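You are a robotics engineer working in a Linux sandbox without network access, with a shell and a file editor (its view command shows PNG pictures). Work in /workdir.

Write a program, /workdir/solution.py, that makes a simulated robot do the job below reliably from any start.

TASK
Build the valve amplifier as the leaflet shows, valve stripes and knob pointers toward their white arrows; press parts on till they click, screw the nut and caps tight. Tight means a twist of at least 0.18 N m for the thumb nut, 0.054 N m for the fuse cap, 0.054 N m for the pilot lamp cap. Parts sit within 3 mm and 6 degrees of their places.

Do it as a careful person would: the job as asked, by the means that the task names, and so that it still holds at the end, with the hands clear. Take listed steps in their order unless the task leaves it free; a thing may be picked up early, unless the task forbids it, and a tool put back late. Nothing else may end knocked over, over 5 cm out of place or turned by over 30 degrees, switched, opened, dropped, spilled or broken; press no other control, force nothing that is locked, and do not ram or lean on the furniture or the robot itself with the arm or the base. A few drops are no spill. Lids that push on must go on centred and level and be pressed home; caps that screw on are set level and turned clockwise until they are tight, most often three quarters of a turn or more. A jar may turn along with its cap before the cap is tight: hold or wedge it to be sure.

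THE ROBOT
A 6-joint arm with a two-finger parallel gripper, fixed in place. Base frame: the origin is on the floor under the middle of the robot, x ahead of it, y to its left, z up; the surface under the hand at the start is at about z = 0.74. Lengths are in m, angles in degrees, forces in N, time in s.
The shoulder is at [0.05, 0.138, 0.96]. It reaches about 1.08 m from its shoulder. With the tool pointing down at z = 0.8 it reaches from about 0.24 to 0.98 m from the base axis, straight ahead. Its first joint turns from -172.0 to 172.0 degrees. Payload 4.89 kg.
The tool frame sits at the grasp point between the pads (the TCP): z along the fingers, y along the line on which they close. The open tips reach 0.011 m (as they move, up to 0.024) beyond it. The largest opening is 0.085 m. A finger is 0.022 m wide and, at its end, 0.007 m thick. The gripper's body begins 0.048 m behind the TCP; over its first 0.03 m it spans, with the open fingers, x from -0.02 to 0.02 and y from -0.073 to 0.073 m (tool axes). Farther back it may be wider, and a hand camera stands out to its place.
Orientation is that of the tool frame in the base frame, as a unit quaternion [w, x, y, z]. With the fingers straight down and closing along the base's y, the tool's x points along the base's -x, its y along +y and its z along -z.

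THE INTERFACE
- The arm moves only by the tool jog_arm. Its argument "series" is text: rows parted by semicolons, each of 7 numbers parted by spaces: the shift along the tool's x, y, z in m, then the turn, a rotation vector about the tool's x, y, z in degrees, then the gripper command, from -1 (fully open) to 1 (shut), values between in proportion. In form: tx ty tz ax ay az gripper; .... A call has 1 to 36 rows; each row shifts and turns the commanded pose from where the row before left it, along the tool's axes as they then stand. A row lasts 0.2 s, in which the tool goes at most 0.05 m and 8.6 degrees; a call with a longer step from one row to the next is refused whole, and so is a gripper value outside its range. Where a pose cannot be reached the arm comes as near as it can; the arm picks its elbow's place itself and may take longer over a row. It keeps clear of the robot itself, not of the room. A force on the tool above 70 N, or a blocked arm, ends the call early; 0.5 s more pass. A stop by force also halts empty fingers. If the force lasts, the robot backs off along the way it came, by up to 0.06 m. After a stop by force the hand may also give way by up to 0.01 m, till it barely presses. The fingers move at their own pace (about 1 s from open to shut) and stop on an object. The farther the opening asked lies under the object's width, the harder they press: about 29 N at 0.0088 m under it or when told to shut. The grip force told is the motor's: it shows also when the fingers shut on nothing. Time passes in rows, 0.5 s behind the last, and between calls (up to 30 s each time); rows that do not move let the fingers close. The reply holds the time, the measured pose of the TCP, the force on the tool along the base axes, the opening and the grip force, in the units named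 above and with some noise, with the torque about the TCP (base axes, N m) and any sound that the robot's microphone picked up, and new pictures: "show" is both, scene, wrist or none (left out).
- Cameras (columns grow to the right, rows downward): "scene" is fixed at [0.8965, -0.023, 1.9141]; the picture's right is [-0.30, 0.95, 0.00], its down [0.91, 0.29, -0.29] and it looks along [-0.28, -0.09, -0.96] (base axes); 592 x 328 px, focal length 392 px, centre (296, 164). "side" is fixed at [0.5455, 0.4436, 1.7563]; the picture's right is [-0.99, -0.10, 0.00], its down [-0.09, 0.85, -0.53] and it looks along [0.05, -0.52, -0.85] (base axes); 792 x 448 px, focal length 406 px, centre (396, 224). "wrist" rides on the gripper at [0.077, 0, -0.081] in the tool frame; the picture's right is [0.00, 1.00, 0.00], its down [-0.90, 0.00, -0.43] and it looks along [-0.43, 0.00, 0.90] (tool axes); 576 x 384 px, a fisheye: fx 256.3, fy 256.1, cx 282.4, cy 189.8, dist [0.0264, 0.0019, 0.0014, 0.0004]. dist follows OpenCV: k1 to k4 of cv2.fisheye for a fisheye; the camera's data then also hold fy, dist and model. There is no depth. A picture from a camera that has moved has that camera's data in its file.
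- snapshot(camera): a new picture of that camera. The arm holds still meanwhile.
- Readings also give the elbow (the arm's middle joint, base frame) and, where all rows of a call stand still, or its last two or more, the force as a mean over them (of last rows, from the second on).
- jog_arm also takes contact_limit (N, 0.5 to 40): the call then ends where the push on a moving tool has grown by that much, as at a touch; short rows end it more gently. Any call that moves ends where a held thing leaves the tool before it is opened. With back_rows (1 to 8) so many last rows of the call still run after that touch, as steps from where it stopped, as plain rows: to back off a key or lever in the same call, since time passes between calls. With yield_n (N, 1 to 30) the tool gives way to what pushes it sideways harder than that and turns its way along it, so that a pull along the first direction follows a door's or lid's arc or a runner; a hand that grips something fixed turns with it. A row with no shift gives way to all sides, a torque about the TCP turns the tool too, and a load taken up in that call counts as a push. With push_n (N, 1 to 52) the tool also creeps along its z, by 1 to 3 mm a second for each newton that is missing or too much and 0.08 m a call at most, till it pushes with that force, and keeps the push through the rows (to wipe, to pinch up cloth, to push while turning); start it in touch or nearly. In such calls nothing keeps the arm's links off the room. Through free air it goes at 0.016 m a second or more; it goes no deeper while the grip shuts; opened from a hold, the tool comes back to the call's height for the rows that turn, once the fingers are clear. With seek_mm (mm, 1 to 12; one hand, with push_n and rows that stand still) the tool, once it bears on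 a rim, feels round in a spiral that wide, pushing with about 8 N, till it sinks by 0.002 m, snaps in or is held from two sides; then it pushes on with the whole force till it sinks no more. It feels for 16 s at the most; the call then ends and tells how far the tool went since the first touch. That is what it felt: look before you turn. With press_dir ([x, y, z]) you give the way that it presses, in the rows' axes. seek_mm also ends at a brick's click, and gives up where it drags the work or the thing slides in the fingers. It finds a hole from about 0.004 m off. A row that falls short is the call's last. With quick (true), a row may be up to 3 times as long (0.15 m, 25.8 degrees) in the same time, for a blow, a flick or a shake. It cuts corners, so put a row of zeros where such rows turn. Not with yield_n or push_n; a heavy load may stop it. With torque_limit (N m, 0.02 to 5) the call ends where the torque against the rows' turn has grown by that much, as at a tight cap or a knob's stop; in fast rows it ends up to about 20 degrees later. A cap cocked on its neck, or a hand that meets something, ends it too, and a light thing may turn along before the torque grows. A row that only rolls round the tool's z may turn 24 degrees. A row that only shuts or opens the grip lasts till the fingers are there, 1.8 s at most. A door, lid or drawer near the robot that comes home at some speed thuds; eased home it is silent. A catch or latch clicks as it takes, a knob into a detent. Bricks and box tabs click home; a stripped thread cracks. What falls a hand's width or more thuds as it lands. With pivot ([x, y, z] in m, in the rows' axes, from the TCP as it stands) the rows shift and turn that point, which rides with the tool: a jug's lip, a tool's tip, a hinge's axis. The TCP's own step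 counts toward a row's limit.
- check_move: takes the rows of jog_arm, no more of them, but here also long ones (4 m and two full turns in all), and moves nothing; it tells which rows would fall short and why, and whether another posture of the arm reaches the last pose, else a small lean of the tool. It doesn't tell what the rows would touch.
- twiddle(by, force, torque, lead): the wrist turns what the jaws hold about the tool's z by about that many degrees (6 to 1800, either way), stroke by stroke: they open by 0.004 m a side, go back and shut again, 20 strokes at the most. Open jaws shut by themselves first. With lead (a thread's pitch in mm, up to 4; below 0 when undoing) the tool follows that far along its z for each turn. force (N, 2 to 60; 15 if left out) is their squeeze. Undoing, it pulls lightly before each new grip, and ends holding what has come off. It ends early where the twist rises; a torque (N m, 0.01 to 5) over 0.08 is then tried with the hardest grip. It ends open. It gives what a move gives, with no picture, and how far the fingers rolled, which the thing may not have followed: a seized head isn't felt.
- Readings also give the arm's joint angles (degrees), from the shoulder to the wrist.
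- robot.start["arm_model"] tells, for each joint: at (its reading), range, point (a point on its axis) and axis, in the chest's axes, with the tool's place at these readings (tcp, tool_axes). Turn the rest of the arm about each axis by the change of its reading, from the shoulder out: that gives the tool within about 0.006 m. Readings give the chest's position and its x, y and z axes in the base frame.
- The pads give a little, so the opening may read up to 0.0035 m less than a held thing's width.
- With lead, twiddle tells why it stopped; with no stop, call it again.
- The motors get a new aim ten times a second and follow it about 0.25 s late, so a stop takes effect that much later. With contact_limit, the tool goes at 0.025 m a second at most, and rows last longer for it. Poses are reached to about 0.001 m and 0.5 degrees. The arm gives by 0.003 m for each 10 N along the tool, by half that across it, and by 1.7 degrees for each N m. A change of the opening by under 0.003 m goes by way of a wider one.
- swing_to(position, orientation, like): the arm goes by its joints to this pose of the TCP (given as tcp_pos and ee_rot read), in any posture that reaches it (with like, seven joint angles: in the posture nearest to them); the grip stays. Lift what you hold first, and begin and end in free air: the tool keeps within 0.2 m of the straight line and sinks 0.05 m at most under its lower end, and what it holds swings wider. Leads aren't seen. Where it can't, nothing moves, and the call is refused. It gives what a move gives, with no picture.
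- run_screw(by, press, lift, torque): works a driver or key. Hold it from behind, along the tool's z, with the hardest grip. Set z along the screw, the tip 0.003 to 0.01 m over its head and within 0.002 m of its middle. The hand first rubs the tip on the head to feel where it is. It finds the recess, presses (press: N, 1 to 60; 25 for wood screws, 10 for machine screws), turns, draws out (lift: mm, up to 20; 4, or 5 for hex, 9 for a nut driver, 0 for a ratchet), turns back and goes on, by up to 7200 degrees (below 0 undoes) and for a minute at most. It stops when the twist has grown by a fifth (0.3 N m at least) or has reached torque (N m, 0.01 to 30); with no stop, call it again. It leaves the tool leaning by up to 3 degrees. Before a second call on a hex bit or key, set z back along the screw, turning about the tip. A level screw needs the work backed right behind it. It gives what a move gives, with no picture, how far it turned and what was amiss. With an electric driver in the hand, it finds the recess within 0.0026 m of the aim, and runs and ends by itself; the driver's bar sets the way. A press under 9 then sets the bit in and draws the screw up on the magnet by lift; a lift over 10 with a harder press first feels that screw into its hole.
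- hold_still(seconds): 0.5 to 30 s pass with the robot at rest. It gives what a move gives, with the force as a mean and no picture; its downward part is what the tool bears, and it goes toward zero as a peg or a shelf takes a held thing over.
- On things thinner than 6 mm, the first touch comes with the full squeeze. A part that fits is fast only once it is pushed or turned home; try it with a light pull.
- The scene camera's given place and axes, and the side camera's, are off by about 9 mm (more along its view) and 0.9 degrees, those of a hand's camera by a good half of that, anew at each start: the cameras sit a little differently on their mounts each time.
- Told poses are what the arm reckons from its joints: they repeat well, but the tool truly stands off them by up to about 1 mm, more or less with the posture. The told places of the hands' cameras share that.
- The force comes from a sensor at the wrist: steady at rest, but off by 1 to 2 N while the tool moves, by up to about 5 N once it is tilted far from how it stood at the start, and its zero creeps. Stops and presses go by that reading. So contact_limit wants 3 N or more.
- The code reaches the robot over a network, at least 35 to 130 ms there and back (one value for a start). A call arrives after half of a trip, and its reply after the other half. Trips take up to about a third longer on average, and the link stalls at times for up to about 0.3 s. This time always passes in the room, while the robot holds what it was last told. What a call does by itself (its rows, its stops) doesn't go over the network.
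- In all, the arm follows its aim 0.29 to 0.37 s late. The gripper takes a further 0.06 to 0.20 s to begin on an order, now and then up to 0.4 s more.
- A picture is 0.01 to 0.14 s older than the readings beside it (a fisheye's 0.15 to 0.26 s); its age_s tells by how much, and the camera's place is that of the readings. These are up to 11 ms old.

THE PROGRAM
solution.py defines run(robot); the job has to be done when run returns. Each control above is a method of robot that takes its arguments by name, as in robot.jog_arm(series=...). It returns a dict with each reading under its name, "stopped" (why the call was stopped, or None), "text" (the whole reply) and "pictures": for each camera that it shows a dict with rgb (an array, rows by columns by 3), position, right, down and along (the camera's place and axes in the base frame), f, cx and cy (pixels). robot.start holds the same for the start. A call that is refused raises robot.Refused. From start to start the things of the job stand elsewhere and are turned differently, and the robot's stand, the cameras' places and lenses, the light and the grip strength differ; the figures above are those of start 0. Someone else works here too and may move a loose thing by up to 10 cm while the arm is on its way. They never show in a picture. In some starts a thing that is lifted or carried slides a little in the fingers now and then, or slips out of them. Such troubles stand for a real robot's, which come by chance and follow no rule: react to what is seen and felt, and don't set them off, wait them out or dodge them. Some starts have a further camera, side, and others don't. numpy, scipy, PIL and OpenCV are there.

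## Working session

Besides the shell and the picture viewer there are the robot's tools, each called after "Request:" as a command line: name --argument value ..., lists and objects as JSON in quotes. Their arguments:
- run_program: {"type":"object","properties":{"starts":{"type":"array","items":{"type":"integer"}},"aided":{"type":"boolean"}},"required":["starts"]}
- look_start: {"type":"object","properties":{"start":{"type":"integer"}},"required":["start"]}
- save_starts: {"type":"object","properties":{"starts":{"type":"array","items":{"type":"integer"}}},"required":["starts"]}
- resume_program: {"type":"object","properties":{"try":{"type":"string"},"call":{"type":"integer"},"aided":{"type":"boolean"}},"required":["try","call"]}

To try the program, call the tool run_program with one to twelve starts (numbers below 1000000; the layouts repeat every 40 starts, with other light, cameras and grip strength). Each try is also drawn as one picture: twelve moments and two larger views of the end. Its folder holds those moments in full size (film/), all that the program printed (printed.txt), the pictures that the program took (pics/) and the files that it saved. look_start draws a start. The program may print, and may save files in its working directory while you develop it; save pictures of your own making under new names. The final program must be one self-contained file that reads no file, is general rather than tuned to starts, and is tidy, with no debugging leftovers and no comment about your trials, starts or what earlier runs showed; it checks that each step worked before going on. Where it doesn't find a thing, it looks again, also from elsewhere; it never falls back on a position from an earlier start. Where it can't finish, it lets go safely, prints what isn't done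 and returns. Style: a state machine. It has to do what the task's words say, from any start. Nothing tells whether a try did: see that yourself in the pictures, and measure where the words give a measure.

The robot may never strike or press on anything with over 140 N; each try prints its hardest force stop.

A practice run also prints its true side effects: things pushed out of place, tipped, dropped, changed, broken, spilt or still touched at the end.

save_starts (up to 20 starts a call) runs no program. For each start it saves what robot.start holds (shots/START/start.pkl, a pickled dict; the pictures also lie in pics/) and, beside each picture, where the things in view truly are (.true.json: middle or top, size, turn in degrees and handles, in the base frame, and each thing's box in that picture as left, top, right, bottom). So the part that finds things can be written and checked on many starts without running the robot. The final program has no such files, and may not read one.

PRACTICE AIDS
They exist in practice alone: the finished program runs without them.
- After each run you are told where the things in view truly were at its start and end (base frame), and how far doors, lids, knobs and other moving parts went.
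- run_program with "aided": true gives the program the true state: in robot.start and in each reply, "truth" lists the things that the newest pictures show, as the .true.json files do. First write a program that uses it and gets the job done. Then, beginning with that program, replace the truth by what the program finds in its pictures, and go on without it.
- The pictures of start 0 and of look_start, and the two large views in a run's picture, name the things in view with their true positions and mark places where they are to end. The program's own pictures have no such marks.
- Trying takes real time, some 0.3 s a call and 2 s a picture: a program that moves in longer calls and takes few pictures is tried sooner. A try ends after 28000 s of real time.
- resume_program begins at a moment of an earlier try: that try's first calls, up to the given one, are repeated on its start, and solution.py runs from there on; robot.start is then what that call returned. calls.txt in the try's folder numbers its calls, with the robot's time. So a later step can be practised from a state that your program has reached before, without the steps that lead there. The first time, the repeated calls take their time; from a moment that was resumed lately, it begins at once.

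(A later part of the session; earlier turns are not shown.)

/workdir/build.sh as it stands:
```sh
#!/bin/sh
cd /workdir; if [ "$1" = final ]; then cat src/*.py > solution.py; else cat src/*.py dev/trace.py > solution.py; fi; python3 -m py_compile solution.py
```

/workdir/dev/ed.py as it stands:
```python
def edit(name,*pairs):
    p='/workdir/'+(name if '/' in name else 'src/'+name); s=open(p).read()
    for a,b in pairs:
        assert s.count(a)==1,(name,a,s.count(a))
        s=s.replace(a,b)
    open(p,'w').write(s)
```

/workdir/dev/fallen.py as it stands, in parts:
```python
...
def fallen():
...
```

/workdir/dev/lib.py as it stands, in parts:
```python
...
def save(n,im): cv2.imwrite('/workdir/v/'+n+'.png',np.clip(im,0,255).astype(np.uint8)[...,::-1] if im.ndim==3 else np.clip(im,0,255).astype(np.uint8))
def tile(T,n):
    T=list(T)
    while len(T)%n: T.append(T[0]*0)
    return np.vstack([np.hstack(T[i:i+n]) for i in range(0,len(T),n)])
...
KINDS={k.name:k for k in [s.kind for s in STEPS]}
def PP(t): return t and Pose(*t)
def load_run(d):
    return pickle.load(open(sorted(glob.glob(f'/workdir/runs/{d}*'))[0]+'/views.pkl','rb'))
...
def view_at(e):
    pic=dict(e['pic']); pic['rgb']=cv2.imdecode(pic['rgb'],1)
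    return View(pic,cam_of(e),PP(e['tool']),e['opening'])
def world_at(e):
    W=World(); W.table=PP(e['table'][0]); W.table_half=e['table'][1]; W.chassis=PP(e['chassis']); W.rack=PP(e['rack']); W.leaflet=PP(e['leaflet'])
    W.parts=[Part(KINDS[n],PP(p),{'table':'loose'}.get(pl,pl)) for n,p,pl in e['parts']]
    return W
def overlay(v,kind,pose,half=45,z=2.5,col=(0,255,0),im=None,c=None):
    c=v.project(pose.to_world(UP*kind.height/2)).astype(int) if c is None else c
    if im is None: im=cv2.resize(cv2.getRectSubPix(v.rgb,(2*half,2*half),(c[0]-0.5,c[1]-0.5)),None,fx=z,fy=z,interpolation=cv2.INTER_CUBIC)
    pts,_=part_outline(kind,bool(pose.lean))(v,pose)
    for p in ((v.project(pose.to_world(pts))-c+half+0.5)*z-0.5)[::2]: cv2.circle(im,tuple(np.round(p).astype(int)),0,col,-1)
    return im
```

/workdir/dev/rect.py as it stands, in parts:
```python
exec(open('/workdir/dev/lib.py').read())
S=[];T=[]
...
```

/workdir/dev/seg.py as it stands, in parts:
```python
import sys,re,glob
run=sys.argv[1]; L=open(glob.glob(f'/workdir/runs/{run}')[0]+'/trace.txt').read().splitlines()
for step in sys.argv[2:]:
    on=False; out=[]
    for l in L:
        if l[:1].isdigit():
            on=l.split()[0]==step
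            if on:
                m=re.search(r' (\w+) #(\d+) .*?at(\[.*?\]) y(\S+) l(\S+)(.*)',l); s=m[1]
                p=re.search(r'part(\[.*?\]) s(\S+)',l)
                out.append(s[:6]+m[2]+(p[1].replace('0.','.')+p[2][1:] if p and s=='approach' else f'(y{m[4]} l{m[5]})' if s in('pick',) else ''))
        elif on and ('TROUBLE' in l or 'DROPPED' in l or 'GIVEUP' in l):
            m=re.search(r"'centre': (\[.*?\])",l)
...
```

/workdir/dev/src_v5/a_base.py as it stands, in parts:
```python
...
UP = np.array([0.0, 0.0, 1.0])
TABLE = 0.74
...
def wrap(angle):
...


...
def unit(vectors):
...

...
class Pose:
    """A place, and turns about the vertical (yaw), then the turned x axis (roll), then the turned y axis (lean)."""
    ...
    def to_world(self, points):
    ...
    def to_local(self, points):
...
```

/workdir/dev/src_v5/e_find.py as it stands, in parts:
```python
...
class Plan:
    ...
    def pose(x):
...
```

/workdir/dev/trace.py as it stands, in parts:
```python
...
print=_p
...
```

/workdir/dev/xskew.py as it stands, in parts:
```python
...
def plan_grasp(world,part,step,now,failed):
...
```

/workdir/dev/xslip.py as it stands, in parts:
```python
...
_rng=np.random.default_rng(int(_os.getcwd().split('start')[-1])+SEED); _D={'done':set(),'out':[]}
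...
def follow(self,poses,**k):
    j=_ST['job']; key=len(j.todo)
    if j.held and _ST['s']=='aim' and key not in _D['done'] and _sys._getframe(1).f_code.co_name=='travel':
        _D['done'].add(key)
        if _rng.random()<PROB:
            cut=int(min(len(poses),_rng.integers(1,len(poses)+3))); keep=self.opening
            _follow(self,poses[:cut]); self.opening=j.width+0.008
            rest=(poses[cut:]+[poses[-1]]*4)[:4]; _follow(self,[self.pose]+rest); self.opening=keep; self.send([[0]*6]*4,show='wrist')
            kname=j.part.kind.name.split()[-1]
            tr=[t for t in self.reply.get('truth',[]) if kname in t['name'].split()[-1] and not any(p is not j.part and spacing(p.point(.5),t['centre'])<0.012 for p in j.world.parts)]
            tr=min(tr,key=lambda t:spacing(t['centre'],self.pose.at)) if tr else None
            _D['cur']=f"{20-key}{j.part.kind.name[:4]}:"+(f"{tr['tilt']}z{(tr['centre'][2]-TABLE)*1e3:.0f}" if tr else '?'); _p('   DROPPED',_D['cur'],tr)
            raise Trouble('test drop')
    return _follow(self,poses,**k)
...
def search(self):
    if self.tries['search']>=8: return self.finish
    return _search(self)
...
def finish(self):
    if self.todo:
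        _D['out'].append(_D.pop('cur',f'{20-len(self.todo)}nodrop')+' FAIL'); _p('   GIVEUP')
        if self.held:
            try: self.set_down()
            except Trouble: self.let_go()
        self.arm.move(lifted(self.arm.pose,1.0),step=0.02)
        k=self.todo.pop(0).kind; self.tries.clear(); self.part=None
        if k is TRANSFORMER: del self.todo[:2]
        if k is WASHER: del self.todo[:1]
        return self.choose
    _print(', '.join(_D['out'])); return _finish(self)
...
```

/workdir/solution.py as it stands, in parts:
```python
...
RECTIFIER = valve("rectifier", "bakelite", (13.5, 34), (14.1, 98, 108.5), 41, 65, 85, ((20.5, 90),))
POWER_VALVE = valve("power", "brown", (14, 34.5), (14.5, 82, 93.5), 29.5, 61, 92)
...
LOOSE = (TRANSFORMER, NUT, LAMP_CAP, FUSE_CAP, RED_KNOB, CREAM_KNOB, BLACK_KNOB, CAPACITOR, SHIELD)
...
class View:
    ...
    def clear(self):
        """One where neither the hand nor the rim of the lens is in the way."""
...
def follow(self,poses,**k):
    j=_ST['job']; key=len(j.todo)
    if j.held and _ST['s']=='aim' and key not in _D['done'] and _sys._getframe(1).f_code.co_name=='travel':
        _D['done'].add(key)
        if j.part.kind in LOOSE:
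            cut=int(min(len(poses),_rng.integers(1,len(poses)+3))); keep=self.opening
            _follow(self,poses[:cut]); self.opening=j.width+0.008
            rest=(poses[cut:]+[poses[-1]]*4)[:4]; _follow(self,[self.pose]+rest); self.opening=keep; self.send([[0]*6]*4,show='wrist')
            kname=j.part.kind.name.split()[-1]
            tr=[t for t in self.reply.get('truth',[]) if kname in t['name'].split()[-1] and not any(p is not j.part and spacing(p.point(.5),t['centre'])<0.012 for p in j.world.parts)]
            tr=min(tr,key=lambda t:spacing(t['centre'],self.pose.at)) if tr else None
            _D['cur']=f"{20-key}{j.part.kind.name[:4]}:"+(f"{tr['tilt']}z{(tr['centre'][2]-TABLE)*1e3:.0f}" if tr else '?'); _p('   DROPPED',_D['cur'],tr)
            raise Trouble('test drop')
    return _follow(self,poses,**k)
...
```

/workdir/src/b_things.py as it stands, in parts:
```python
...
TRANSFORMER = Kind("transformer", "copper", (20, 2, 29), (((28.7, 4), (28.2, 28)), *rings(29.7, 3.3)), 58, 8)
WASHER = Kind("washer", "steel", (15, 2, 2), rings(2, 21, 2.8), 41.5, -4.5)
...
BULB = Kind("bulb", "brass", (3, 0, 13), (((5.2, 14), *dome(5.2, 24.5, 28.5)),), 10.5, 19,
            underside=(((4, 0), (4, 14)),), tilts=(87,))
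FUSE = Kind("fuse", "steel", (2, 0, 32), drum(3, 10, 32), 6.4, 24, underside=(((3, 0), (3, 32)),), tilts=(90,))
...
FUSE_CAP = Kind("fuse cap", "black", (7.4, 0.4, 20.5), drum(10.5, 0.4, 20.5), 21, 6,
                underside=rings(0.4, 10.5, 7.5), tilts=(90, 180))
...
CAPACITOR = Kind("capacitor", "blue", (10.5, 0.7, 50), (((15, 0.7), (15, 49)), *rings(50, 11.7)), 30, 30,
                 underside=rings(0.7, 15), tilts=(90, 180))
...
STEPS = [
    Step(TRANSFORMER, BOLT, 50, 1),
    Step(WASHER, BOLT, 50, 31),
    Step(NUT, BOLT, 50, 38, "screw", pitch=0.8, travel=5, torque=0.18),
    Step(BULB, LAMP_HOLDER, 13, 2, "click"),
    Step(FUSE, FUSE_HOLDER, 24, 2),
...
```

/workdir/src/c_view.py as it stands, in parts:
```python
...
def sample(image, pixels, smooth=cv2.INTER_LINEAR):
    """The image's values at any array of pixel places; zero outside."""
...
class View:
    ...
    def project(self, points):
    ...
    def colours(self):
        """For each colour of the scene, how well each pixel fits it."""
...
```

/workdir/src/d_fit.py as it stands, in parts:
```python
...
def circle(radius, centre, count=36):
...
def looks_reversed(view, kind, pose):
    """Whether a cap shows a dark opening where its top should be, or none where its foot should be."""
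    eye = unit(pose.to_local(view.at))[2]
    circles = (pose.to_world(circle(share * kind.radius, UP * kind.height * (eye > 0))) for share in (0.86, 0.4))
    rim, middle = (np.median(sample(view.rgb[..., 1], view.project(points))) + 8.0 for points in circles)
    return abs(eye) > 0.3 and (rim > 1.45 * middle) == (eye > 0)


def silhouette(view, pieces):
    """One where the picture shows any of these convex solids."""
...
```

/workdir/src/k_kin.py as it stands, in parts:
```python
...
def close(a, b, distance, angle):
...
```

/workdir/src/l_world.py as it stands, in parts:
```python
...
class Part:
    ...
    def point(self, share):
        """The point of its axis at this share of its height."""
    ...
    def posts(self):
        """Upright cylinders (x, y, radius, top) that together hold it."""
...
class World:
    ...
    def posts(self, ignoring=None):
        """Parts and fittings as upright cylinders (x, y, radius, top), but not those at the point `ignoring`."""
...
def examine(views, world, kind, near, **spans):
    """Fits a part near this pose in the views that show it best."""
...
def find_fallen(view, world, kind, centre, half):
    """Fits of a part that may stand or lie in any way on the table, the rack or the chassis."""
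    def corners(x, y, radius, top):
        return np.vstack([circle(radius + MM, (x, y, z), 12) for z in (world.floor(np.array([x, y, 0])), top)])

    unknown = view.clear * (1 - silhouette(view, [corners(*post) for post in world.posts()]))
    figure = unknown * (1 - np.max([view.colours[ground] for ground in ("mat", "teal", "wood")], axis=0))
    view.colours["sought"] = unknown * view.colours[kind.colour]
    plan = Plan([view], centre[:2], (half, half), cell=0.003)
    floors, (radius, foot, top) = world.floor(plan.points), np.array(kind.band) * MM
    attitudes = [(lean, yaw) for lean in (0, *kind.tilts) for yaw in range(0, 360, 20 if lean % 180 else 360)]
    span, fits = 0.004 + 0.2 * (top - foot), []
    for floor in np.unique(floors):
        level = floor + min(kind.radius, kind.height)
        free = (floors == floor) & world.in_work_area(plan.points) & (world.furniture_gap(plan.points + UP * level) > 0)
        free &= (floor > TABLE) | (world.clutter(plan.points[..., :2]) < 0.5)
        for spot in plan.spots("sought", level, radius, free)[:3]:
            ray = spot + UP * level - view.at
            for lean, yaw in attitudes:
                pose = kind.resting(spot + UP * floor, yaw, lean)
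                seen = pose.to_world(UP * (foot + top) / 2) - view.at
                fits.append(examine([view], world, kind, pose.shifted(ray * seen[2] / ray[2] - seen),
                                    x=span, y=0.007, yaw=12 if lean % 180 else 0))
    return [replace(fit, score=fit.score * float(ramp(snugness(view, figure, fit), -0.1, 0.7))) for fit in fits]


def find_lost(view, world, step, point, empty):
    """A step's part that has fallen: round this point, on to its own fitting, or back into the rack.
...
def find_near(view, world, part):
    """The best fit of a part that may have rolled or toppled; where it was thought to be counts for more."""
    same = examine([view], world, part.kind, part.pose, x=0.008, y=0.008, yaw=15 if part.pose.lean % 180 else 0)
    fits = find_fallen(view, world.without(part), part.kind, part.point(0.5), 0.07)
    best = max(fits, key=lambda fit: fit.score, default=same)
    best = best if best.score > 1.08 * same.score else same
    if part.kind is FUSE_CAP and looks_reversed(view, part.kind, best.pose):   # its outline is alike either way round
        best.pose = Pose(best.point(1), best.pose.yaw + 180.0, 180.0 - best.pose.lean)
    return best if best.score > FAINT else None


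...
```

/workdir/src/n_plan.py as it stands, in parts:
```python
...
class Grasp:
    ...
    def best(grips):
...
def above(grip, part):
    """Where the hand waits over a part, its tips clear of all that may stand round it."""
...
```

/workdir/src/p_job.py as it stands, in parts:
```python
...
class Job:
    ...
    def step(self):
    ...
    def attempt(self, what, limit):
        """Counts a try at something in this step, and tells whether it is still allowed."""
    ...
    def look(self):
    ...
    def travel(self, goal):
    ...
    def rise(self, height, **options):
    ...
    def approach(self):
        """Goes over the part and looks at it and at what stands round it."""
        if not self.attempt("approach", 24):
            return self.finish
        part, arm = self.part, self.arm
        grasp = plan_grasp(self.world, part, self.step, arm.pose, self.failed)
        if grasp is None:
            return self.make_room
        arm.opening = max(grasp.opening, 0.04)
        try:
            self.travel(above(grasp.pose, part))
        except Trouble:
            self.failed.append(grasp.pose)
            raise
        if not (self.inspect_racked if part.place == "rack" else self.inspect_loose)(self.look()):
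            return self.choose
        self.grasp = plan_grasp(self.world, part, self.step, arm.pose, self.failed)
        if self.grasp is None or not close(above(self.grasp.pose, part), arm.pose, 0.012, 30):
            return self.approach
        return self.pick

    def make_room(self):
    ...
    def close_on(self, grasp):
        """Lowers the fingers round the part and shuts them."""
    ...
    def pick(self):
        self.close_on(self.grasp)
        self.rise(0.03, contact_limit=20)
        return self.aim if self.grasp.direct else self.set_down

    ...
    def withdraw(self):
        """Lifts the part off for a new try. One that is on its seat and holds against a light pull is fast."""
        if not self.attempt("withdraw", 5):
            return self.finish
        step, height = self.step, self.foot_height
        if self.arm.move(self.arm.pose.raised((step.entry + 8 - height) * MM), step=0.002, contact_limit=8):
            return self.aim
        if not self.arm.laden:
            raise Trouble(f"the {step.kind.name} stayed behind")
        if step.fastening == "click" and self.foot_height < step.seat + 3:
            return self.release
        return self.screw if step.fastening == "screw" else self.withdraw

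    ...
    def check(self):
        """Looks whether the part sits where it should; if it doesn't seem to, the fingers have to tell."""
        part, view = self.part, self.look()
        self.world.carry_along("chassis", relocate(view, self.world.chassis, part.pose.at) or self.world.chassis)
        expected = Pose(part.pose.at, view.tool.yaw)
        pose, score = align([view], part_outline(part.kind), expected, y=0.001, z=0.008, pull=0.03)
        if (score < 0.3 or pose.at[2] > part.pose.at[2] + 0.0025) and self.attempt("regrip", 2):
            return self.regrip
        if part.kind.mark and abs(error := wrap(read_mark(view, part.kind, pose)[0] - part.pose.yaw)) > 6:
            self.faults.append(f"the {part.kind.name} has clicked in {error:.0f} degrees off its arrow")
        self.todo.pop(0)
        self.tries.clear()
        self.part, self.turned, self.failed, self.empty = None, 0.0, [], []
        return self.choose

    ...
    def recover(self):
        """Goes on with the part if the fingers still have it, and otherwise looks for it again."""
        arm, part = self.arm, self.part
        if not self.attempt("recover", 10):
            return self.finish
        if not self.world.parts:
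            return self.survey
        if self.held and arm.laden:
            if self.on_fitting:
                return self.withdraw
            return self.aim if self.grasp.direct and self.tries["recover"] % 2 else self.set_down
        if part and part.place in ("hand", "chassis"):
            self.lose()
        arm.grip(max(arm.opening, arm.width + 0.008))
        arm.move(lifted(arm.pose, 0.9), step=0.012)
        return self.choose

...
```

Request:
run_program --starts '[59,64,66,73,75,76]' --aided true

```text
start 59: the program ran to its end; ended at 1865 s after 768 calls; force stops 0; side effects: none; picture: runs/034_start59/film.png
truly, at the start (base frame, m): amplifier chassis middle [0.533, -0.057, 0.793], turned 29.0 degrees; ring transformer middle [0.662, -0.279, 0.755], turned -80.0 degrees; clamping washer middle [0.581, 0.279, 0.773], turned -88.0 degrees; fuse middle [0.583, 0.216, 0.768], turned -88.0 degrees; rectifier valve middle [0.579, 0.343, 0.802], turned -68.0 degrees; power valve middle [0.649, 0.282, 0.794], turned -103.0 degrees; power valve middle [0.647, 0.346, 0.794], turned -58.0 degrees; small valve middle [0.653, 0.154, 0.783], turned -113.0 degrees; small valve middle [0.585, 0.152, 0.783], turned -78.0 degrees; valve shield middle [0.669, -0.415, 0.772], turned 2.0 degrees; valve shield middle [0.512, -0.479, 0.772], turned -126.0 degrees; can capacitor middle [0.595, -0.345, 0.765], turned 177.0 degrees; can capacitor middle [0.559, -0.56, 0.765], turned 174.0 degrees; red knob middle [0.823, -0.333, 0.75], turned -100.0 degrees; cream knob middle [0.769, -0.195, 0.75], turned -24.0 degrees; cream knob middle [0.532, -0.252, 0.75], turned 84.0 degrees
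truly, at the end (base frame, m): amplifier chassis middle [0.533, -0.057, 0.793], turned 29.0 degrees; ring transformer middle [0.404, -0.062, 0.812], turned -34.0 degrees; clamping washer middle [0.404, -0.061, 0.828], turned -40.0 degrees; fuse middle [0.583, 0.216, 0.768], turned -88.0 degrees; rectifier valve middle [0.579, 0.343, 0.802], turned -68.0 degrees; power valve middle [0.649, 0.282, 0.794], turned -103.0 degrees; power valve middle [0.647, 0.346, 0.794], turned -58.0 degrees; small valve middle [0.643, 0.001, 0.821], turned 29.0 degrees; small valve middle [0.583, -0.032, 0.821], turned 29.0 degrees; valve shield middle [0.583, -0.032, 0.829], turned 18.0 degrees; valve shield middle [0.643, 0.001, 0.829], turned 179.0 degrees; can capacitor middle [0.475, -0.093, 0.821], turned 24.0 degrees; can capacitor middle [0.527, -0.063, 0.821], turned -7.0 degrees; red knob middle [0.518, -0.143, 0.81], turned 30.0 degrees; cream knob middle [0.623, -0.086, 0.81], turned 29.0 degrees; cream knob middle [0.57, -0.114, 0.81], turned 28.0 degrees
5tran:4z73 ok, 7thum:? ok, 8lamp:? ok, 9fuse:? FAIL, 10red :0z10 ok, 11crea:0z10 ok, 12crea:0z10 ok, 13blac:? ok, 14capa:89z71 ok, 15capa:90z15 ok, 18shie:90z20 ok, 19shie:90z20 ok
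left 0 []

start 64: the program ran to its end; ended at 1382 s after 586 calls; force stops 0; side effects: none; picture: runs/034_start64/film.png
truly, at the start (base frame, m): amplifier chassis middle [0.589, -0.2, 0.793], turned -9.0 degrees; ring transformer middle [0.779, -0.382, 0.755], turned 55.0 degrees; clamping washer middle [0.593, 0.109, 0.773], turned -94.0 degrees; fuse middle [0.588, 0.045, 0.768], turned -94.0 degrees; rectifier valve middle [0.598, 0.173, 0.802], turned -74.0 degrees; power valve middle [0.661, 0.104, 0.794], turned -109.0 degrees; power valve middle [0.666, 0.168, 0.794], turned -64.0 degrees; small valve middle [0.651, -0.024, 0.783], turned -119.0 degrees; small valve middle [0.583, -0.019, 0.783], turned -84.0 degrees; valve shield middle [0.909, -0.529, 0.772], turned 47.0 degrees; valve shield middle [0.785, -0.592, 0.772], turned 148.0 degrees; can capacitor middle [0.718, -0.574, 0.765], turned -14.0 degrees; can capacitor middle [0.575, -0.392, 0.765], turned 37.0 degrees; red knob middle [0.572, -0.513, 0.75], turned 39.0 degrees; cream knob middle [0.695, -0.689, 0.75], turned 77.0 degrees; cream knob middle [0.778, -0.506, 0.75], turned -59.0 degrees
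truly, at the end (base frame, m): amplifier chassis middle [0.588, -0.2, 0.793], turned -9.0 degrees; ring transformer middle [0.577, -0.2, 0.823], turned 39.0 degrees; clamping washer middle [0.593, 0.109, 0.773], turned -94.0 degrees; fuse middle [0.588, 0.045, 0.768], turned -94.0 degrees; rectifier valve middle [0.598, 0.173, 0.802], turned -74.0 degrees; power valve middle [0.661, 0.104, 0.794], turned -109.0 degrees; power valve middle [0.666, 0.168, 0.794], turned -64.0 degrees; small valve middle [0.711, -0.221, 0.821], turned -9.0 degrees; small valve middle [0.643, -0.21, 0.821], turned -10.0 degrees; valve shield middle [0.711, -0.221, 0.829], turned 47.0 degrees; valve shield middle [0.643, -0.21, 0.829], turned 129.0 degrees; can capacitor middle [0.486, -0.374, 0.765], turned -15.0 degrees; can capacitor middle [0.521, -0.193, 0.821], turned 62.0 degrees; red knob middle [0.523, -0.258, 0.81], turned -9.0 degrees; cream knob middle [0.642, -0.277, 0.81], turned -8.0 degrees; cream knob middle [0.583, -0.267, 0.81], turned -9.0 degrees
5tran:0z83 FAIL, 8lamp:? ok, 9fuse:? ok, 10red :0z10 ok, 11crea:15z77 ok, 12crea:0z10 ok, 13blac:? ok, 14capa:90z71 ok, 15capa:0z123 FAIL, 18shie:? ok, 19shie:90z20 ok
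left 0 []

start 66: the program ran to its end; ended at 1599 s after 663 calls; force stops 0; side effects: none; picture: runs/034_start66/film.png
truly, at the start (base frame, m): amplifier chassis middle [0.732, -0.055, 0.793], turned -90.0 degrees; ring transformer middle [0.642, -0.464, 0.755], turned 157.0 degrees; clamping washer middle [0.598, 0.312, 0.773], turned -112.0 degrees; rectifier valve middle [0.622, 0.371, 0.802], turned -92.0 degrees; power valve middle [0.661, 0.286, 0.794], turned -127.0 degrees; power valve middle [0.685, 0.345, 0.794], turned -82.0 degrees; small valve middle [0.612, 0.167, 0.783], turned -137.0 degrees; small valve middle [0.55, 0.193, 0.783], turned -102.0 degrees; valve shield middle [0.66, -0.377, 0.772], turned 150.0 degrees; valve shield middle [0.725, -0.485, 0.772], turned 117.0 degrees; can capacitor middle [0.566, -0.113, 0.765], turned -149.0 degrees; can capacitor middle [0.809, -0.544, 0.765], turned 166.0 degrees; red knob middle [0.667, -0.293, 0.75], turned 5.0 degrees; cream knob middle [0.487, -0.478, 0.75], turned -85.0 degrees; cream knob middle [0.77, -0.297, 0.75], turned 147.0 degrees; black knob middle [0.565, -0.343, 0.75], turned 22.0 degrees
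truly, at the end (base frame, m): amplifier chassis middle [0.732, -0.055, 0.793], turned -90.0 degrees; ring transformer middle [0.79, 0.06, 0.812], turned -171.0 degrees; clamping washer middle [0.791, 0.06, 0.828], turned -137.0 degrees; fuse middle [0.574, 0.252, 0.768], turned -112.0 degrees; rectifier valve middle [0.622, 0.371, 0.802], turned -92.0 degrees; power valve middle [0.661, 0.286, 0.794], turned -127.0 degrees; power valve middle [0.685, 0.345, 0.794], turned -82.0 degrees; small valve middle [0.729, -0.179, 0.821], turned -90.0 degrees; small valve middle [0.729, -0.111, 0.821], turned -90.0 degrees; valve shield middle [0.729, -0.111, 0.829], turned 131.0 degrees; valve shield middle [0.729, -0.179, 0.829], turned 119.0 degrees; can capacitor middle [0.748, -0.018, 0.815], turned -100.0 degrees; can capacitor middle [0.73, -0.047, 0.822], turned -67.0 degrees; red knob middle [0.547, 0.002, 0.75], turned -90.0 degrees; cream knob middle [0.664, -0.059, 0.81], turned -89.0 degrees; cream knob middle [0.663, -0.119, 0.81], turned -89.0 degrees
5tran:0z15 ok, 7thum:? ok, 8lamp:? ok, 9fuse:? FAIL, 10red :0z71 FAIL, 11crea:0z10 ok, 12crea:20z77 ok, 13blac:0z10 ok, 14capa:34z85 FAIL, 15capa:101z75 ok, 18shie:0z32 ok, 19shie:0z32 ok
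left 0 []

start 73: the program ran to its end; ended at 1522 s after 652 calls; force stops 0; side effects: none; picture: runs/034_start73/film.png
truly, at the start (base frame, m): amplifier chassis middle [0.534, -0.075, 0.793], turned 1.0 degrees; ring transformer middle [0.557, -0.311, 0.755], turned 75.0 degrees; clamping washer middle [0.551, 0.238, 0.773], turned -100.0 degrees; fuse middle [0.539, 0.175, 0.768], turned -100.0 degrees; rectifier valve middle [0.562, 0.301, 0.802], turned -80.0 degrees; power valve middle [0.618, 0.226, 0.794], turned -115.0 degrees; power valve middle [0.629, 0.289, 0.794], turned -70.0 degrees; small valve middle [0.595, 0.1, 0.783], turned -125.0 degrees; small valve middle [0.528, 0.112, 0.783], turned -90.0 degrees; valve shield middle [0.82, -0.629, 0.772], turned 100.0 degrees; valve shield middle [0.676, -0.511, 0.772], turned -163.0 degrees; can capacitor middle [0.538, -0.222, 0.765], turned 136.0 degrees; can capacitor middle [0.614, -0.499, 0.765], turned 101.0 degrees; red knob middle [0.428, -0.211, 0.75], turned -174.0 degrees; cream knob middle [0.717, -0.321, 0.75], turned -170.0 degrees; cream knob middle [0.582, -0.386, 0.75], turned 160.0 degrees
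truly, at the end (base frame, m): amplifier chassis middle [0.532, -0.072, 0.793], turned 0.0 degrees; ring transformer middle [0.418, -0.014, 0.812], turned -172.0 degrees; clamping washer middle [0.418, -0.014, 0.828], turned -134.0 degrees; fuse middle [0.539, 0.175, 0.768], turned -100.0 degrees; rectifier valve middle [0.562, 0.301, 0.802], turned -80.0 degrees; power valve middle [0.618, 0.226, 0.794], turned -115.0 degrees; power valve middle [0.629, 0.289, 0.794], turned -70.0 degrees; small valve middle [0.656, -0.073, 0.821], turned 0.0 degrees; small valve middle [0.588, -0.073, 0.821], turned 0.0 degrees; valve shield middle [0.82, -0.629, 0.772], turned 100.0 degrees; valve shield middle [0.588, -0.073, 0.829], turned -180.0 degrees; can capacitor middle [0.464, -0.076, 0.821], turned 3.0 degrees; can capacitor middle [0.524, -0.074, 0.821], turned 35.0 degrees; red knob middle [0.478, -0.14, 0.81], turned 0.0 degrees; cream knob middle [0.598, -0.139, 0.81], turned 1.0 degrees; cream knob middle [0.538, -0.14, 0.81], turned -1.0 degrees
5tran:0z83 ok, 7thum:? ok, 8lamp:? ok, 9fuse:? FAIL, 10red :95z12 ok, 11crea:0z10 ok, 12crea:0z10 ok, 13blac:? FAIL, 14capa:90z15 ok, 15capa:90z15 ok, 18shie:0z32 ok, 19nodrop FAIL
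left 0 []

start 75: the program ran to its end; ended at 1496 s after 655 calls; force stops 0; side effects: none; picture: runs/034_start75/film.png
truly, at the start (base frame, m): amplifier chassis middle [0.713, -0.115, 0.793], turned -91.0 degrees; ring transformer middle [0.748, -0.353, 0.755], turned -93.0 degrees; clamping washer middle [0.564, 0.252, 0.773], turned -123.0 degrees; fuse middle [0.529, 0.199, 0.768], turned -123.0 degrees; rectifier valve middle [0.599, 0.306, 0.802], turned -103.0 degrees; power valve middle [0.621, 0.216, 0.794], turned -138.0 degrees; power valve middle [0.656, 0.269, 0.794], turned -93.0 degrees; small valve middle [0.552, 0.108, 0.783], turned -148.0 degrees; small valve middle [0.495, 0.145, 0.783], turned -113.0 degrees; valve shield middle [0.609, -0.501, 0.772], turned -102.0 degrees; valve shield middle [0.576, -0.395, 0.772], turned -150.0 degrees; can capacitor middle [0.428, -0.387, 0.765], turned -4.0 degrees; can capacitor middle [0.466, -0.558, 0.765], turned -56.0 degrees; red knob middle [0.564, -0.149, 0.75], turned 133.0 degrees; cream knob middle [0.528, -0.208, 0.75], turned 90.0 degrees; cream knob middle [0.64, -0.354, 0.75], turned -24.0 degrees
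truly, at the end (base frame, m): amplifier chassis middle [0.712, -0.114, 0.793], turned -91.0 degrees; ring transformer middle [0.772, 0.0, 0.812], turned -67.0 degrees; clamping washer middle [0.772, 0.0, 0.828], turned -133.0 degrees; fuse middle [0.529, 0.199, 0.768], turned -123.0 degrees; rectifier valve middle [0.599, 0.306, 0.802], turned -103.0 degrees; power valve middle [0.621, 0.216, 0.794], turned -138.0 degrees; power valve middle [0.656, 0.27, 0.794], turned -93.0 degrees; small valve middle [0.708, -0.238, 0.821], turned -91.0 degrees; small valve middle [0.709, -0.17, 0.821], turned -91.0 degrees; valve shield middle [0.708, -0.238, 0.829], turned -91.0 degrees; valve shield middle [0.709, -0.17, 0.829], turned 46.0 degrees; can capacitor middle [0.709, -0.046, 0.821], turned 87.0 degrees; can capacitor middle [0.525, -0.1, 0.765], turned -130.0 degrees; red knob middle [0.645, -0.058, 0.81], turned -90.0 degrees; cream knob middle [0.644, -0.118, 0.81], turned -90.0 degrees; cream knob middle [0.643, -0.178, 0.81], turned -90.0 degrees
5tran:0z72 ok, 7thum:? ok, 8lamp:? ok, 9fuse:? ok, 10red :0z10 ok, 11crea:95z12 ok, 12crea:0z10 ok, 13blac:? ok, 14capa:90z15 ok, 15capa:90z15 FAIL, 18shie:90z20 ok, 19shie:? ok
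left 0 []

start 76: the program ran to its end; ended at 1306 s after 577 calls; force stops 0; side effects: none; picture: runs/034_start76/film.png
truly, at the start (base frame, m): amplifier chassis middle [0.777, -0.012, 0.793], turned -87.0 degrees; ring transformer middle [0.726, -0.266, 0.755], turned 65.0 degrees; clamping washer middle [0.651, 0.357, 0.773], turned -95.0 degrees; rectifier valve middle [0.657, 0.42, 0.802], turned -75.0 degrees; power valve middle [0.719, 0.35, 0.794], turned -110.0 degrees; power valve middle [0.725, 0.414, 0.794], turned -65.0 degrees; small valve middle [0.707, 0.223, 0.783], turned -120.0 degrees; small valve middle [0.639, 0.229, 0.783], turned -85.0 degrees; valve shield middle [0.642, -0.521, 0.772], turned -42.0 degrees; valve shield middle [0.883, -0.239, 0.772], turned 169.0 degrees; can capacitor middle [0.701, -0.423, 0.765], turned -149.0 degrees; can capacitor middle [0.723, -0.351, 0.765], turned -23.0 degrees; red knob middle [0.955, -0.258, 0.75], turned -55.0 degrees; cream knob middle [0.584, -0.332, 0.75], turned -171.0 degrees; cream knob middle [0.809, -0.457, 0.75], turned 12.0 degrees; black knob middle [0.521, -0.199, 0.75], turned 49.0 degrees
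truly, at the end (base frame, m): amplifier chassis middle [0.776, -0.012, 0.793], turned -87.0 degrees; ring transformer middle [0.829, 0.105, 0.812], turned 61.0 degrees; clamping washer middle [0.829, 0.105, 0.828], turned -55.0 degrees; fuse middle [0.645, 0.293, 0.768], turned -95.0 degrees; rectifier valve middle [0.657, 0.42, 0.802], turned -75.0 degrees; power valve middle [0.719, 0.35, 0.794], turned -110.0 degrees; power valve middle [0.725, 0.414, 0.794], turned -65.0 degrees; small valve middle [0.78, -0.136, 0.821], turned -86.0 degrees; small valve middle [0.777, -0.068, 0.821], turned -88.0 degrees; valve shield middle [0.777, -0.068, 0.829], turned -46.0 degrees; valve shield middle [0.78, -0.136, 0.829], turned 138.0 degrees; can capacitor middle [0.774, -0.004, 0.821], turned -178.0 degrees; can capacitor middle [0.769, 0.055, 0.821], turned 86.0 degrees; red knob middle [0.706, 0.039, 0.81], turned -88.0 degrees; cream knob middle [0.708, -0.02, 0.81], turned -87.0 degrees; cream knob middle [0.711, -0.08, 0.81], turned -87.0 degrees
5tran:14z77 ok, 7thum:? ok, 8lamp:? ok, 9fuse:? ok, 10red :0z10 ok, 11crea:0z10 ok, 12crea:0z66 ok, 13blac:0z10 ok, 14capa:90z15 ok, 15capa:90z15 ok, 18shie:0z32 ok, 19shie:0z32 ok
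left 0 []
```

```bash
cd /workdir; export N=560; python3 dev/seg.py 034_start59 9; python3 dev/seg.py 034_start66 9 10 14; python3 dev/seg.py 034_start73 9 13 19; python3 dev/seg.py 034_start75 15;  python3 dev/seg.py 034_start64 5
```

```text
034_start59 9 : approa183[.663 -.488 .740].75 approa185[.690 -.500 .740].78 pick187(y-55 l-0) aim193 <9fuse:? None> search198 approa200[.523 -.093 .807].57 pick202(y38 l-30) set_do208 approa213[.643 -.209 .750].30 approa216[.627 -.209 .750].50 approa218[.642 -.206 .750].64 approa220[.638 -.210 .750].49 approa222[.628 -.211 .750].57 approa224[.642 -.205 .750].65 approa226[.640 -.211 .750].47 approa228[.628 -.211 .750].56 approa230[.642 -.206 .750].68 approa232[.637 -.210 .750].46 approa234[.645 -.219 .750].53 pick236(y-25 l-0) set_do242 approa249[.645 -.212 .750].65 appr
034_start66 9 : approa146[.696 -.549 .740].65 pick148(y31 l-0) aim152 <9fuse:? None> search157 approa159[.697 -.197 .807].56 approa161[.697 -.196 .807].32 approa163[.698 -.196 .807].74 approa165[.697 -.196 .807].33 approa167[.699 -.195 .807].71 approa169[.696 -.196 .807].38 approa171[.698 -.195 .807].69 approa173[.696 -.196 .807].30 approa175[.698 -.196 .807].70 approa177[.697 -.196 .807].31 approa179[.698 -.195 .807].75 approa181[.697 -.196 .807].36 approa183[.698 -.196 .807].72 approa185[.697 -.196 .807].34 approa187[.698 -.196 .807].70 approa189[.696 -.196 .807].33 a
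034_start66 10 : approa206[.666 -.294 .740].57 pick208(y-46 l-0) <the fingers did not close on the red knob> approa215[.667 -.293 .740].60 approa217[.618 -.315 .740].65 pick219(y-46 l-0) aim223 <10red :0z71[0.664, 0.001, 0.811]> search228 approa230[.662 .001 .805].59 approa232[.662 .001 .805].56 pick234(y35 l-0) aim240 insert242 withdr253 aim254 insert256 withdr267 withdr268 withdr269 aim270 insert272 withdr282 withdr283 finish283 <GIVEUP>
034_start66 14 : approa402[.565 -.113 .740].65 pick404(y-45 l-0) aim409 <14capa:34z85 {'name':[0.736, 0.008, 0.825]> search414 approa416[.730 .013 .801].33 pick418(y1 l-0) <the fingers met something on the way down> approa423[.730 .015 .801].24 pick425(y26 l-0) <the fingers met something on the way down> approa429[.725 .015 .801].23 pick431(y61 l0) <the fingers met something on the way down> approa437[.728 .015 .801].23 pick439(y86 l0) <the fingers met something on the way down> approa445[.727 .014 .801].29 approa447[.809 -.545 .740].58 pick449(y96 l22) set_do455 approa4
034_start73 9 : approa208[.513 -.403 .740].70 pick210(y-63 l0) aim216 <9fuse:? None> search221 approa223[.443 -.563 .740].57 approa225[.404 -.090 .815].38 search227x2 approa231[.414 -.107 .807].29 pick233(y-114 l-0) <the fingers did not close on the fuse cap> approa240[.406 -.104 .807].25 approa242[.410 -.104 .807].37 search244x6 finish254 <GIVEUP>
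034_start73 13 : approa418[.445 -.560 .740].49 pick420(y-43 l0) aim424 <13blac:? None> search429 approa431[.650 -.124 .810].46 pick433(y-60 l-45) set_do438 search445x8 finish459 <GIVEUP>
034_start73 19 : search631x7 approa645[.657 -.077 .837].34 search647x2 finish649 <GIVEUP>
034_start75 15 : approa452[.465 -.557 .740].62 pick454(y-21 l-0) aim459 <15capa:90z15 {'name':[0.412, -0.441, 0.755]> search464 approa466[.437 -.435 .755].61 pick468(y13 l-45) set_do472 approa479[.455 -.465 .740].57 pick481(y-32 l0) aim487 insert489 press491 withdr493 aim494 insert496 press498 withdr500 aim501 insert503 press505 withdr507 aim508 insert510 press514 withdr516 aim517 insert519 press521 withdr523 aim524 insert526 press528 withdr530 finish530 <GIVEUP>
034_start64 5 : survey0 calibr13 take_s29 approa29[.778 -.383 .740].76 pick31(y100 l-0) aim37 <5tran:0z83 {'name':[0.569, -0.198, 0.823]> search42x9 finish58 <GIVEUP>
```

```bash
cd /workdir && cat > dev/vc.py <<'E'
exec(open('/workdir/dev/lib.py').read())
T=[]
for spec in sys.argv[1:]:
    run,ns=spec.split(':'); R=load_run(run)
    for n in ns.split(','):
        e=min(R,key=lambda e:abs(e['n']-int(n))); v=view_at(e); k=KINDS[e['part'][0]]; p=PP(e['part'][1])
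        if e['held']: h=PP(e['held']); p=Pose(v.tool.to_world(h.at),*v.tool.angles+h.angles)
        im=overlay(v,k,p,half=50,z=1.8); im=(255*(im/255.)**0.7).astype(np.uint8)
        cv2.putText(im,f"{run[-2:]} {e['n']} y{wrap(p.yaw):.0f} l{p.lean:.0f} T{v.tool.lean:.0f}",(2,12),0,0.42,(255,255,0),1); T.append(im)
save('a',tile(T,min(len(T),8)))
E
python3 dev/vc.py 034_start59:216,218,220,222,224,226 034_start66:159,161,163,165,232,234,242,256 034_start75:466,468,481,489 034_start73:223,225,231,233,433,447; grep -A9 '^10 red knob insert #242' runs/034_start66/trace.txt | cut -c1-130;  grep -A5 '^15 capacitor insert #489' runs/034_start75/trace.txt | cut -c1-130; grep -A3 '^14 capacitor insert' runs/034_start75/trace.txt | cut -c1-130
```

```text
10 red knob insert #242 t623 r524 at[0.663 0.001 0.856] y30 l0 w21.5 h30.2 held[0.0 0.1 -29.8]
      settle n3 e[-0.3 0.8 -0.0] -0.4 -0.1
      #246 jog F[1.5 0.5 0.5] w21.5 h19.2 row 4: touch 
      down 11.0 went[0.0 0.0 -1.8]
      measure_held d[-0.3 -0.1 0.0] yaw0.0 lean0.0,0.0 s0.41
      mark -30.0 c0.57
      #248 jog F[0.9 0.6 0.7] w21.5 h19.2 row 3: touch 
      down 19.2 went[0.0 0.0 0.0]
      #249 jog F[0.7 0.1 0.4] w21.5 h19.2 row 3: touch 
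      down 19.2 went[0.0 0.0 0.0]
15 capacitor insert #489 t1129 r869 at[0.710 -0.104 0.876] y-32 l0 w29.6 h24.0 held[-0.4 0.6 -54.7]
      settle n1 e[-0.3 0.2 -0.5] -0.0 -0.1
      #491 jog F[-0.9 -0.4 0.3] w29.6 h-0.7 row 12: touch 
      down 20.5 went[0.4 -0.4 -17.2]
15 capacitor press #491 t1134 r874 at[0.711 -0.107 0.851] y-32 l-0 w29.6 h-0.7 held[-0.4 0.6 -54.7]
15 capacitor withdraw #493 t1139 r883 at[0.711 -0.107 0.851] y-32 l-0 w29.6 h-0.7 held[-0.4 0.6 -54.7]
14 capacitor insert #446 t1031 r799 at[0.710 -0.046 0.876] y-21 l-0 w30.0 h25.9 held[-0.6 0.9 -53.7]
      settle n1 e[-0.3 -0.0 -0.3] -0.0 0.0
      #448 jog F[-0.4 -0.7 -2.4] w30.0 h-0.4 row 12: touch heard=snap
      down 20.7 went[0.8 0.2 -17.1]
```

View /workdir/v/a.png

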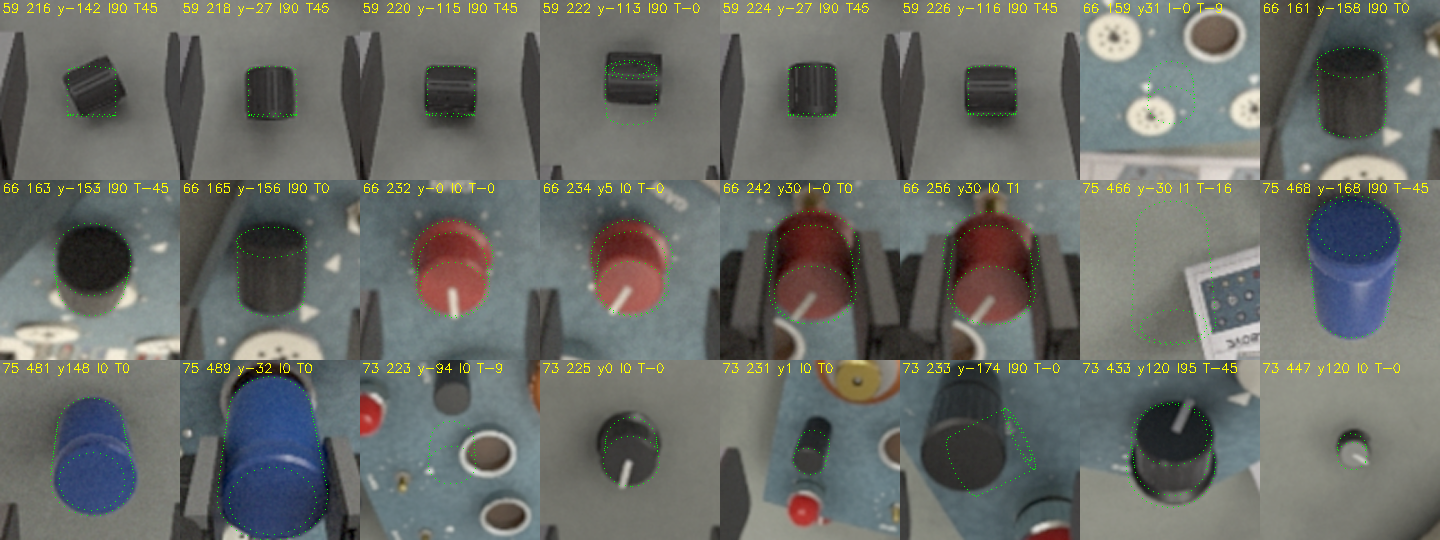

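```bash
cd /workdir && cat > /tmp/e.py <<'E'
exec(open('/workdir/dev/ed.py').read())
edit('b_things.py',('''TWINS = ''','''FIDDLY = (WASHER, BULB, FUSE)                             # too thin to be put down and picked up again
TWINS = '''))
edit('d_fit.py',('''    """Whether a cap shows a dark opening where its top should be, or none where its foot should be."""
    eye = unit(pose.to_local(view.at))[2]
    circles = (pose.to_world(circle(share * kind.radius, UP * kind.height * (eye > 0))) for share in (0.86, 0.4))
    rim, middle = (np.median(sample(view.rgb[..., 1], view.project(points))) + 8.0 for points in circles)
    return abs(eye) > 0.3 and (rim > 1.45 * middle) == (eye > 0)
''','''    """Whether a part that has the same outline either way round shows the camera the wrong end."""
    def tone(image, share):
        points = pose.to_world(circle(share * kind.radius, UP * kind.height * (eye > 0)))
        return np.median(sample(image, view.project(points)))

    eye = unit(pose.to_local(view.at))[2]
    if kind is CAPACITOR:   # its foot is blue, its top is not
        foot = tone(view.colours["blue"], 0.4) > 0.5
    elif kind is FUSE_CAP:  # its foot is open, and darker than the rim
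        foot = tone(view.rgb[..., 1], 0.86) + 8 > 1.45 * (tone(view.rgb[..., 1], 0.4) + 8)
    else:
        return False
    return abs(eye) > 0.3 and foot == (eye > 0)
'''))
edit('l_world.py',('''    if part.kind is FUSE_CAP and looks_reversed(view, part.kind, best.pose):   # its outline is alike either way round
''','''    if looks_reversed(view, part.kind, best.pose):
'''),
('''    unknown = view.clear * (1 - silhouette(view, [corners(*post) for post in world.posts()]))
''','''    def beside(posts):
        return view.clear * (1 - silhouette(view, [corners(*post) for post in posts]))

    unknown = beside(world.posts())
    if kind in (TRANSFORMER, CAPACITOR):   # no fitting has their colour, so they can be made out in front of one
        unknown = np.maximum(unknown, view.colours[kind.colour] * beside(p for part in world.parts for p in part.posts))
'''))
edit('p_job.py',('''        arm.opening = max(grasp.opening, 0.04)
        try:
            self.travel(above(grasp.pose, part))
        except Trouble:
            self.failed.append(grasp.pose)
            raise
        if not (self.inspect_racked if part.place == "rack" else self.inspect_loose)(self.look()):
            return self.choose
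        self.grasp = plan_grasp(self.world, part, self.step, arm.pose, self.failed)
        if self.grasp is None or not close(above(self.grasp.pose, part), arm.pose, 0.012, 30):
            return self.approach
        return self.pick
''','''        self.hover(grasp)
        if not (self.inspect_racked if part.place == "rack" else self.inspect_loose)(self.look()):
            return self.choose
        self.grasp = plan_grasp(self.world, part, self.step, arm.pose, self.failed)
        if self.grasp is None:
            return self.make_room
        if not close(above(self.grasp.pose, part), arm.pose, 0.012, 30):
            if self.attempt("look again", 3):
                return self.approach
            self.hover(self.grasp)
        return self.pick

    def hover(self, grasp):
        self.arm.opening = max(grasp.opening, 0.04)
        try:
            self.travel(above(grasp.pose, self.part))
        except Trouble:
            self.failed.append(grasp.pose)
            raise
'''),
('''        self.close_on(self.grasp)
        self.rise(0.03''','''        self.tries["look again"] = 0
        self.close_on(self.grasp)
        self.rise(0.03'''),
('if not self.attempt("approach", 24):','if not self.attempt("approach", 32):'),
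('''step=0.002, contact_limit=8):
            return self.aim
''','''step=0.002, contact_limit=8):
            return self.set_down if self.tries["withdraw"] == 2 and step.kind not in FIDDLY else self.aim
'''),
('''            return self.aim if self.grasp.direct and self.tries["recover"] % 2 else self.set_down
''','''            keep = self.grasp.direct and (self.tries["recover"] % 2 or part.kind in FIDDLY)
            return self.aim if keep else self.set_down
'''),
('''        self.todo.pop(0)
''','''        if part.fallen:
            self.fallen.discard(part.kind)
        self.todo.pop(0)
'''))
E
python3 /tmp/e.py; python3 - <<'E'
exec(open('/workdir/dev/lib.py').read())
def W_(e):
    W=world_at(e); W.clutter=lambda p:np.zeros(p.shape[:-1]); return W
for e in [e for e in load_run('034_start64') if e['step']==5 and e['state']=='search'][:4]:
    v=view_at(e); f=find_lost(v,W_(e),STEPS[0],v.tool.at*[1,1,0]+UP*TABLE,[]); print(f and (np.round(f.point(.5),3),round(f.score,2)),end='; ')
print()
for d in sorted(glob.glob('/workdir/runs/03[234]_*')):
    R=pickle.load(open(d+'/views.pkl','rb')); out=[]
    for st in sorted({e['step'] for e in R if e['part'] and e['part'][0]=='capacitor' and e['part'][2]=='lost'}):
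        n0=min(e['n'] for e in R if e['step']==st and e['part'] and e['part'][2]=='lost'); o=''
        for e in R:
            if e['step']==st and e['n']>n0 and e['state']=='approach' and e['part'][0]=='capacitor':
                v=view_at(e); p=PP(e['part'][1]); s=examine([v],W_(e),CAPACITOR,p,x=.008,y=.008,yaw=15 if p.lean%180 else 0)
                o+='?' if s.score<.3 else '-' if abs(unit(s.pose.to_local(v.at))[2])<.3 else 'R' if looks_reversed(v,CAPACITOR,s.pose) else 'o' if p.lean else 'U'
        out.append(f'{st}:{o}')
    if out: print(d[-11:-8]+d[-2:],*out,end=' | ')
E
awk 'length>120{print FILENAME": "FNR}' src/*.py
```

```text
(array([ 0.58 , -0.205,  0.811]), 0.41); (array([ 0.576, -0.198,  0.811]), 0.36); (array([ 0.571, -0.212,  0.811]), 0.58); (array([ 0.575, -0.201,  0.811]), 0.3); 
03267 11:R-U | 03268 12:RRo-oU | 03357 11:-oU 12:? | 03361 11:ooooU 12:U | 03372 11:-?--RR--Uo?ooU 12:-?ooo-U | 03459 14:R?--U 15:--RooU | 03464 14:ooU | 03466 14:?????UUU 15:U | 03473 14:-U 15:ooU | 03475 14:oU 15:RR | 03476 14:RR--U 15:oU | 
```

```bash
cd /workdir && python3 - <<'E'
exec(open('/workdir/dev/lib.py').read())
T=[]
for d in sorted(glob.glob('/workdir/runs/03[234]_*')):
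    for e in pickle.load(open(d+'/views.pkl','rb')):
        if e['state']=='approach' and e['part'][0]=='capacitor' and e['part'][1][2]:
            v=view_at(e); p=PP(e['part'][1]); s=examine([v],world_at(e),CAPACITOR,p,x=.008,y=.008,yaw=15 if p.lean%180 else 0)
            if s.score>.3 and looks_reversed(v,CAPACITOR,s.pose):
                im=overlay(v,CAPACITOR,s.pose,half=60,z=1.1); c=v.project(s.point(.5)).astype(int)
                cv2.circle(im,tuple(((v.project(s.point(1))-c+60)*1.1).astype(int)),3,(255,0,0),-1); T.append(im)
save('a',tile(T,len(T)))
E
```

```text
(no output)
```

View /workdir/v/a.png

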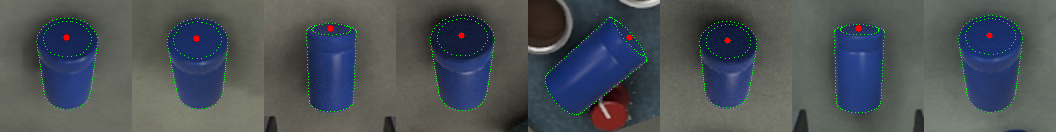

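```bash
cd /workdir && rm -rf dev/src_v6 && cp -r src dev/src_v6 && cat > dev/mkslip.py <<'E'
import sys,os
os.system('/workdir/build.sh')
s=open('/workdir/solution.py').read()
x=open('/workdir/dev/xslip.py').read().replace("if _rng.random()<PROB:","if j.part.kind in LOOSE:").replace("self.tries['search']>=8","self.tries['search']>=12").replace("self.tries.clear(); self.part=None","self.tries.clear(); self.part=None; self.failed=[]; self.empty=[]")
s+=f'SEED={sys.argv[1]}; PROB=1.0\nSTEPS[:]=[s for s in STEPS if s.kind not in (BULB,FUSE,RECTIFIER,POWER_VALVE)]\n'+x
open('/workdir/solution.py','w').write(s)
E
python3 dev/mkslip.py 11 && python3 -m py_compile solution.py
```

```text
(no output)
```

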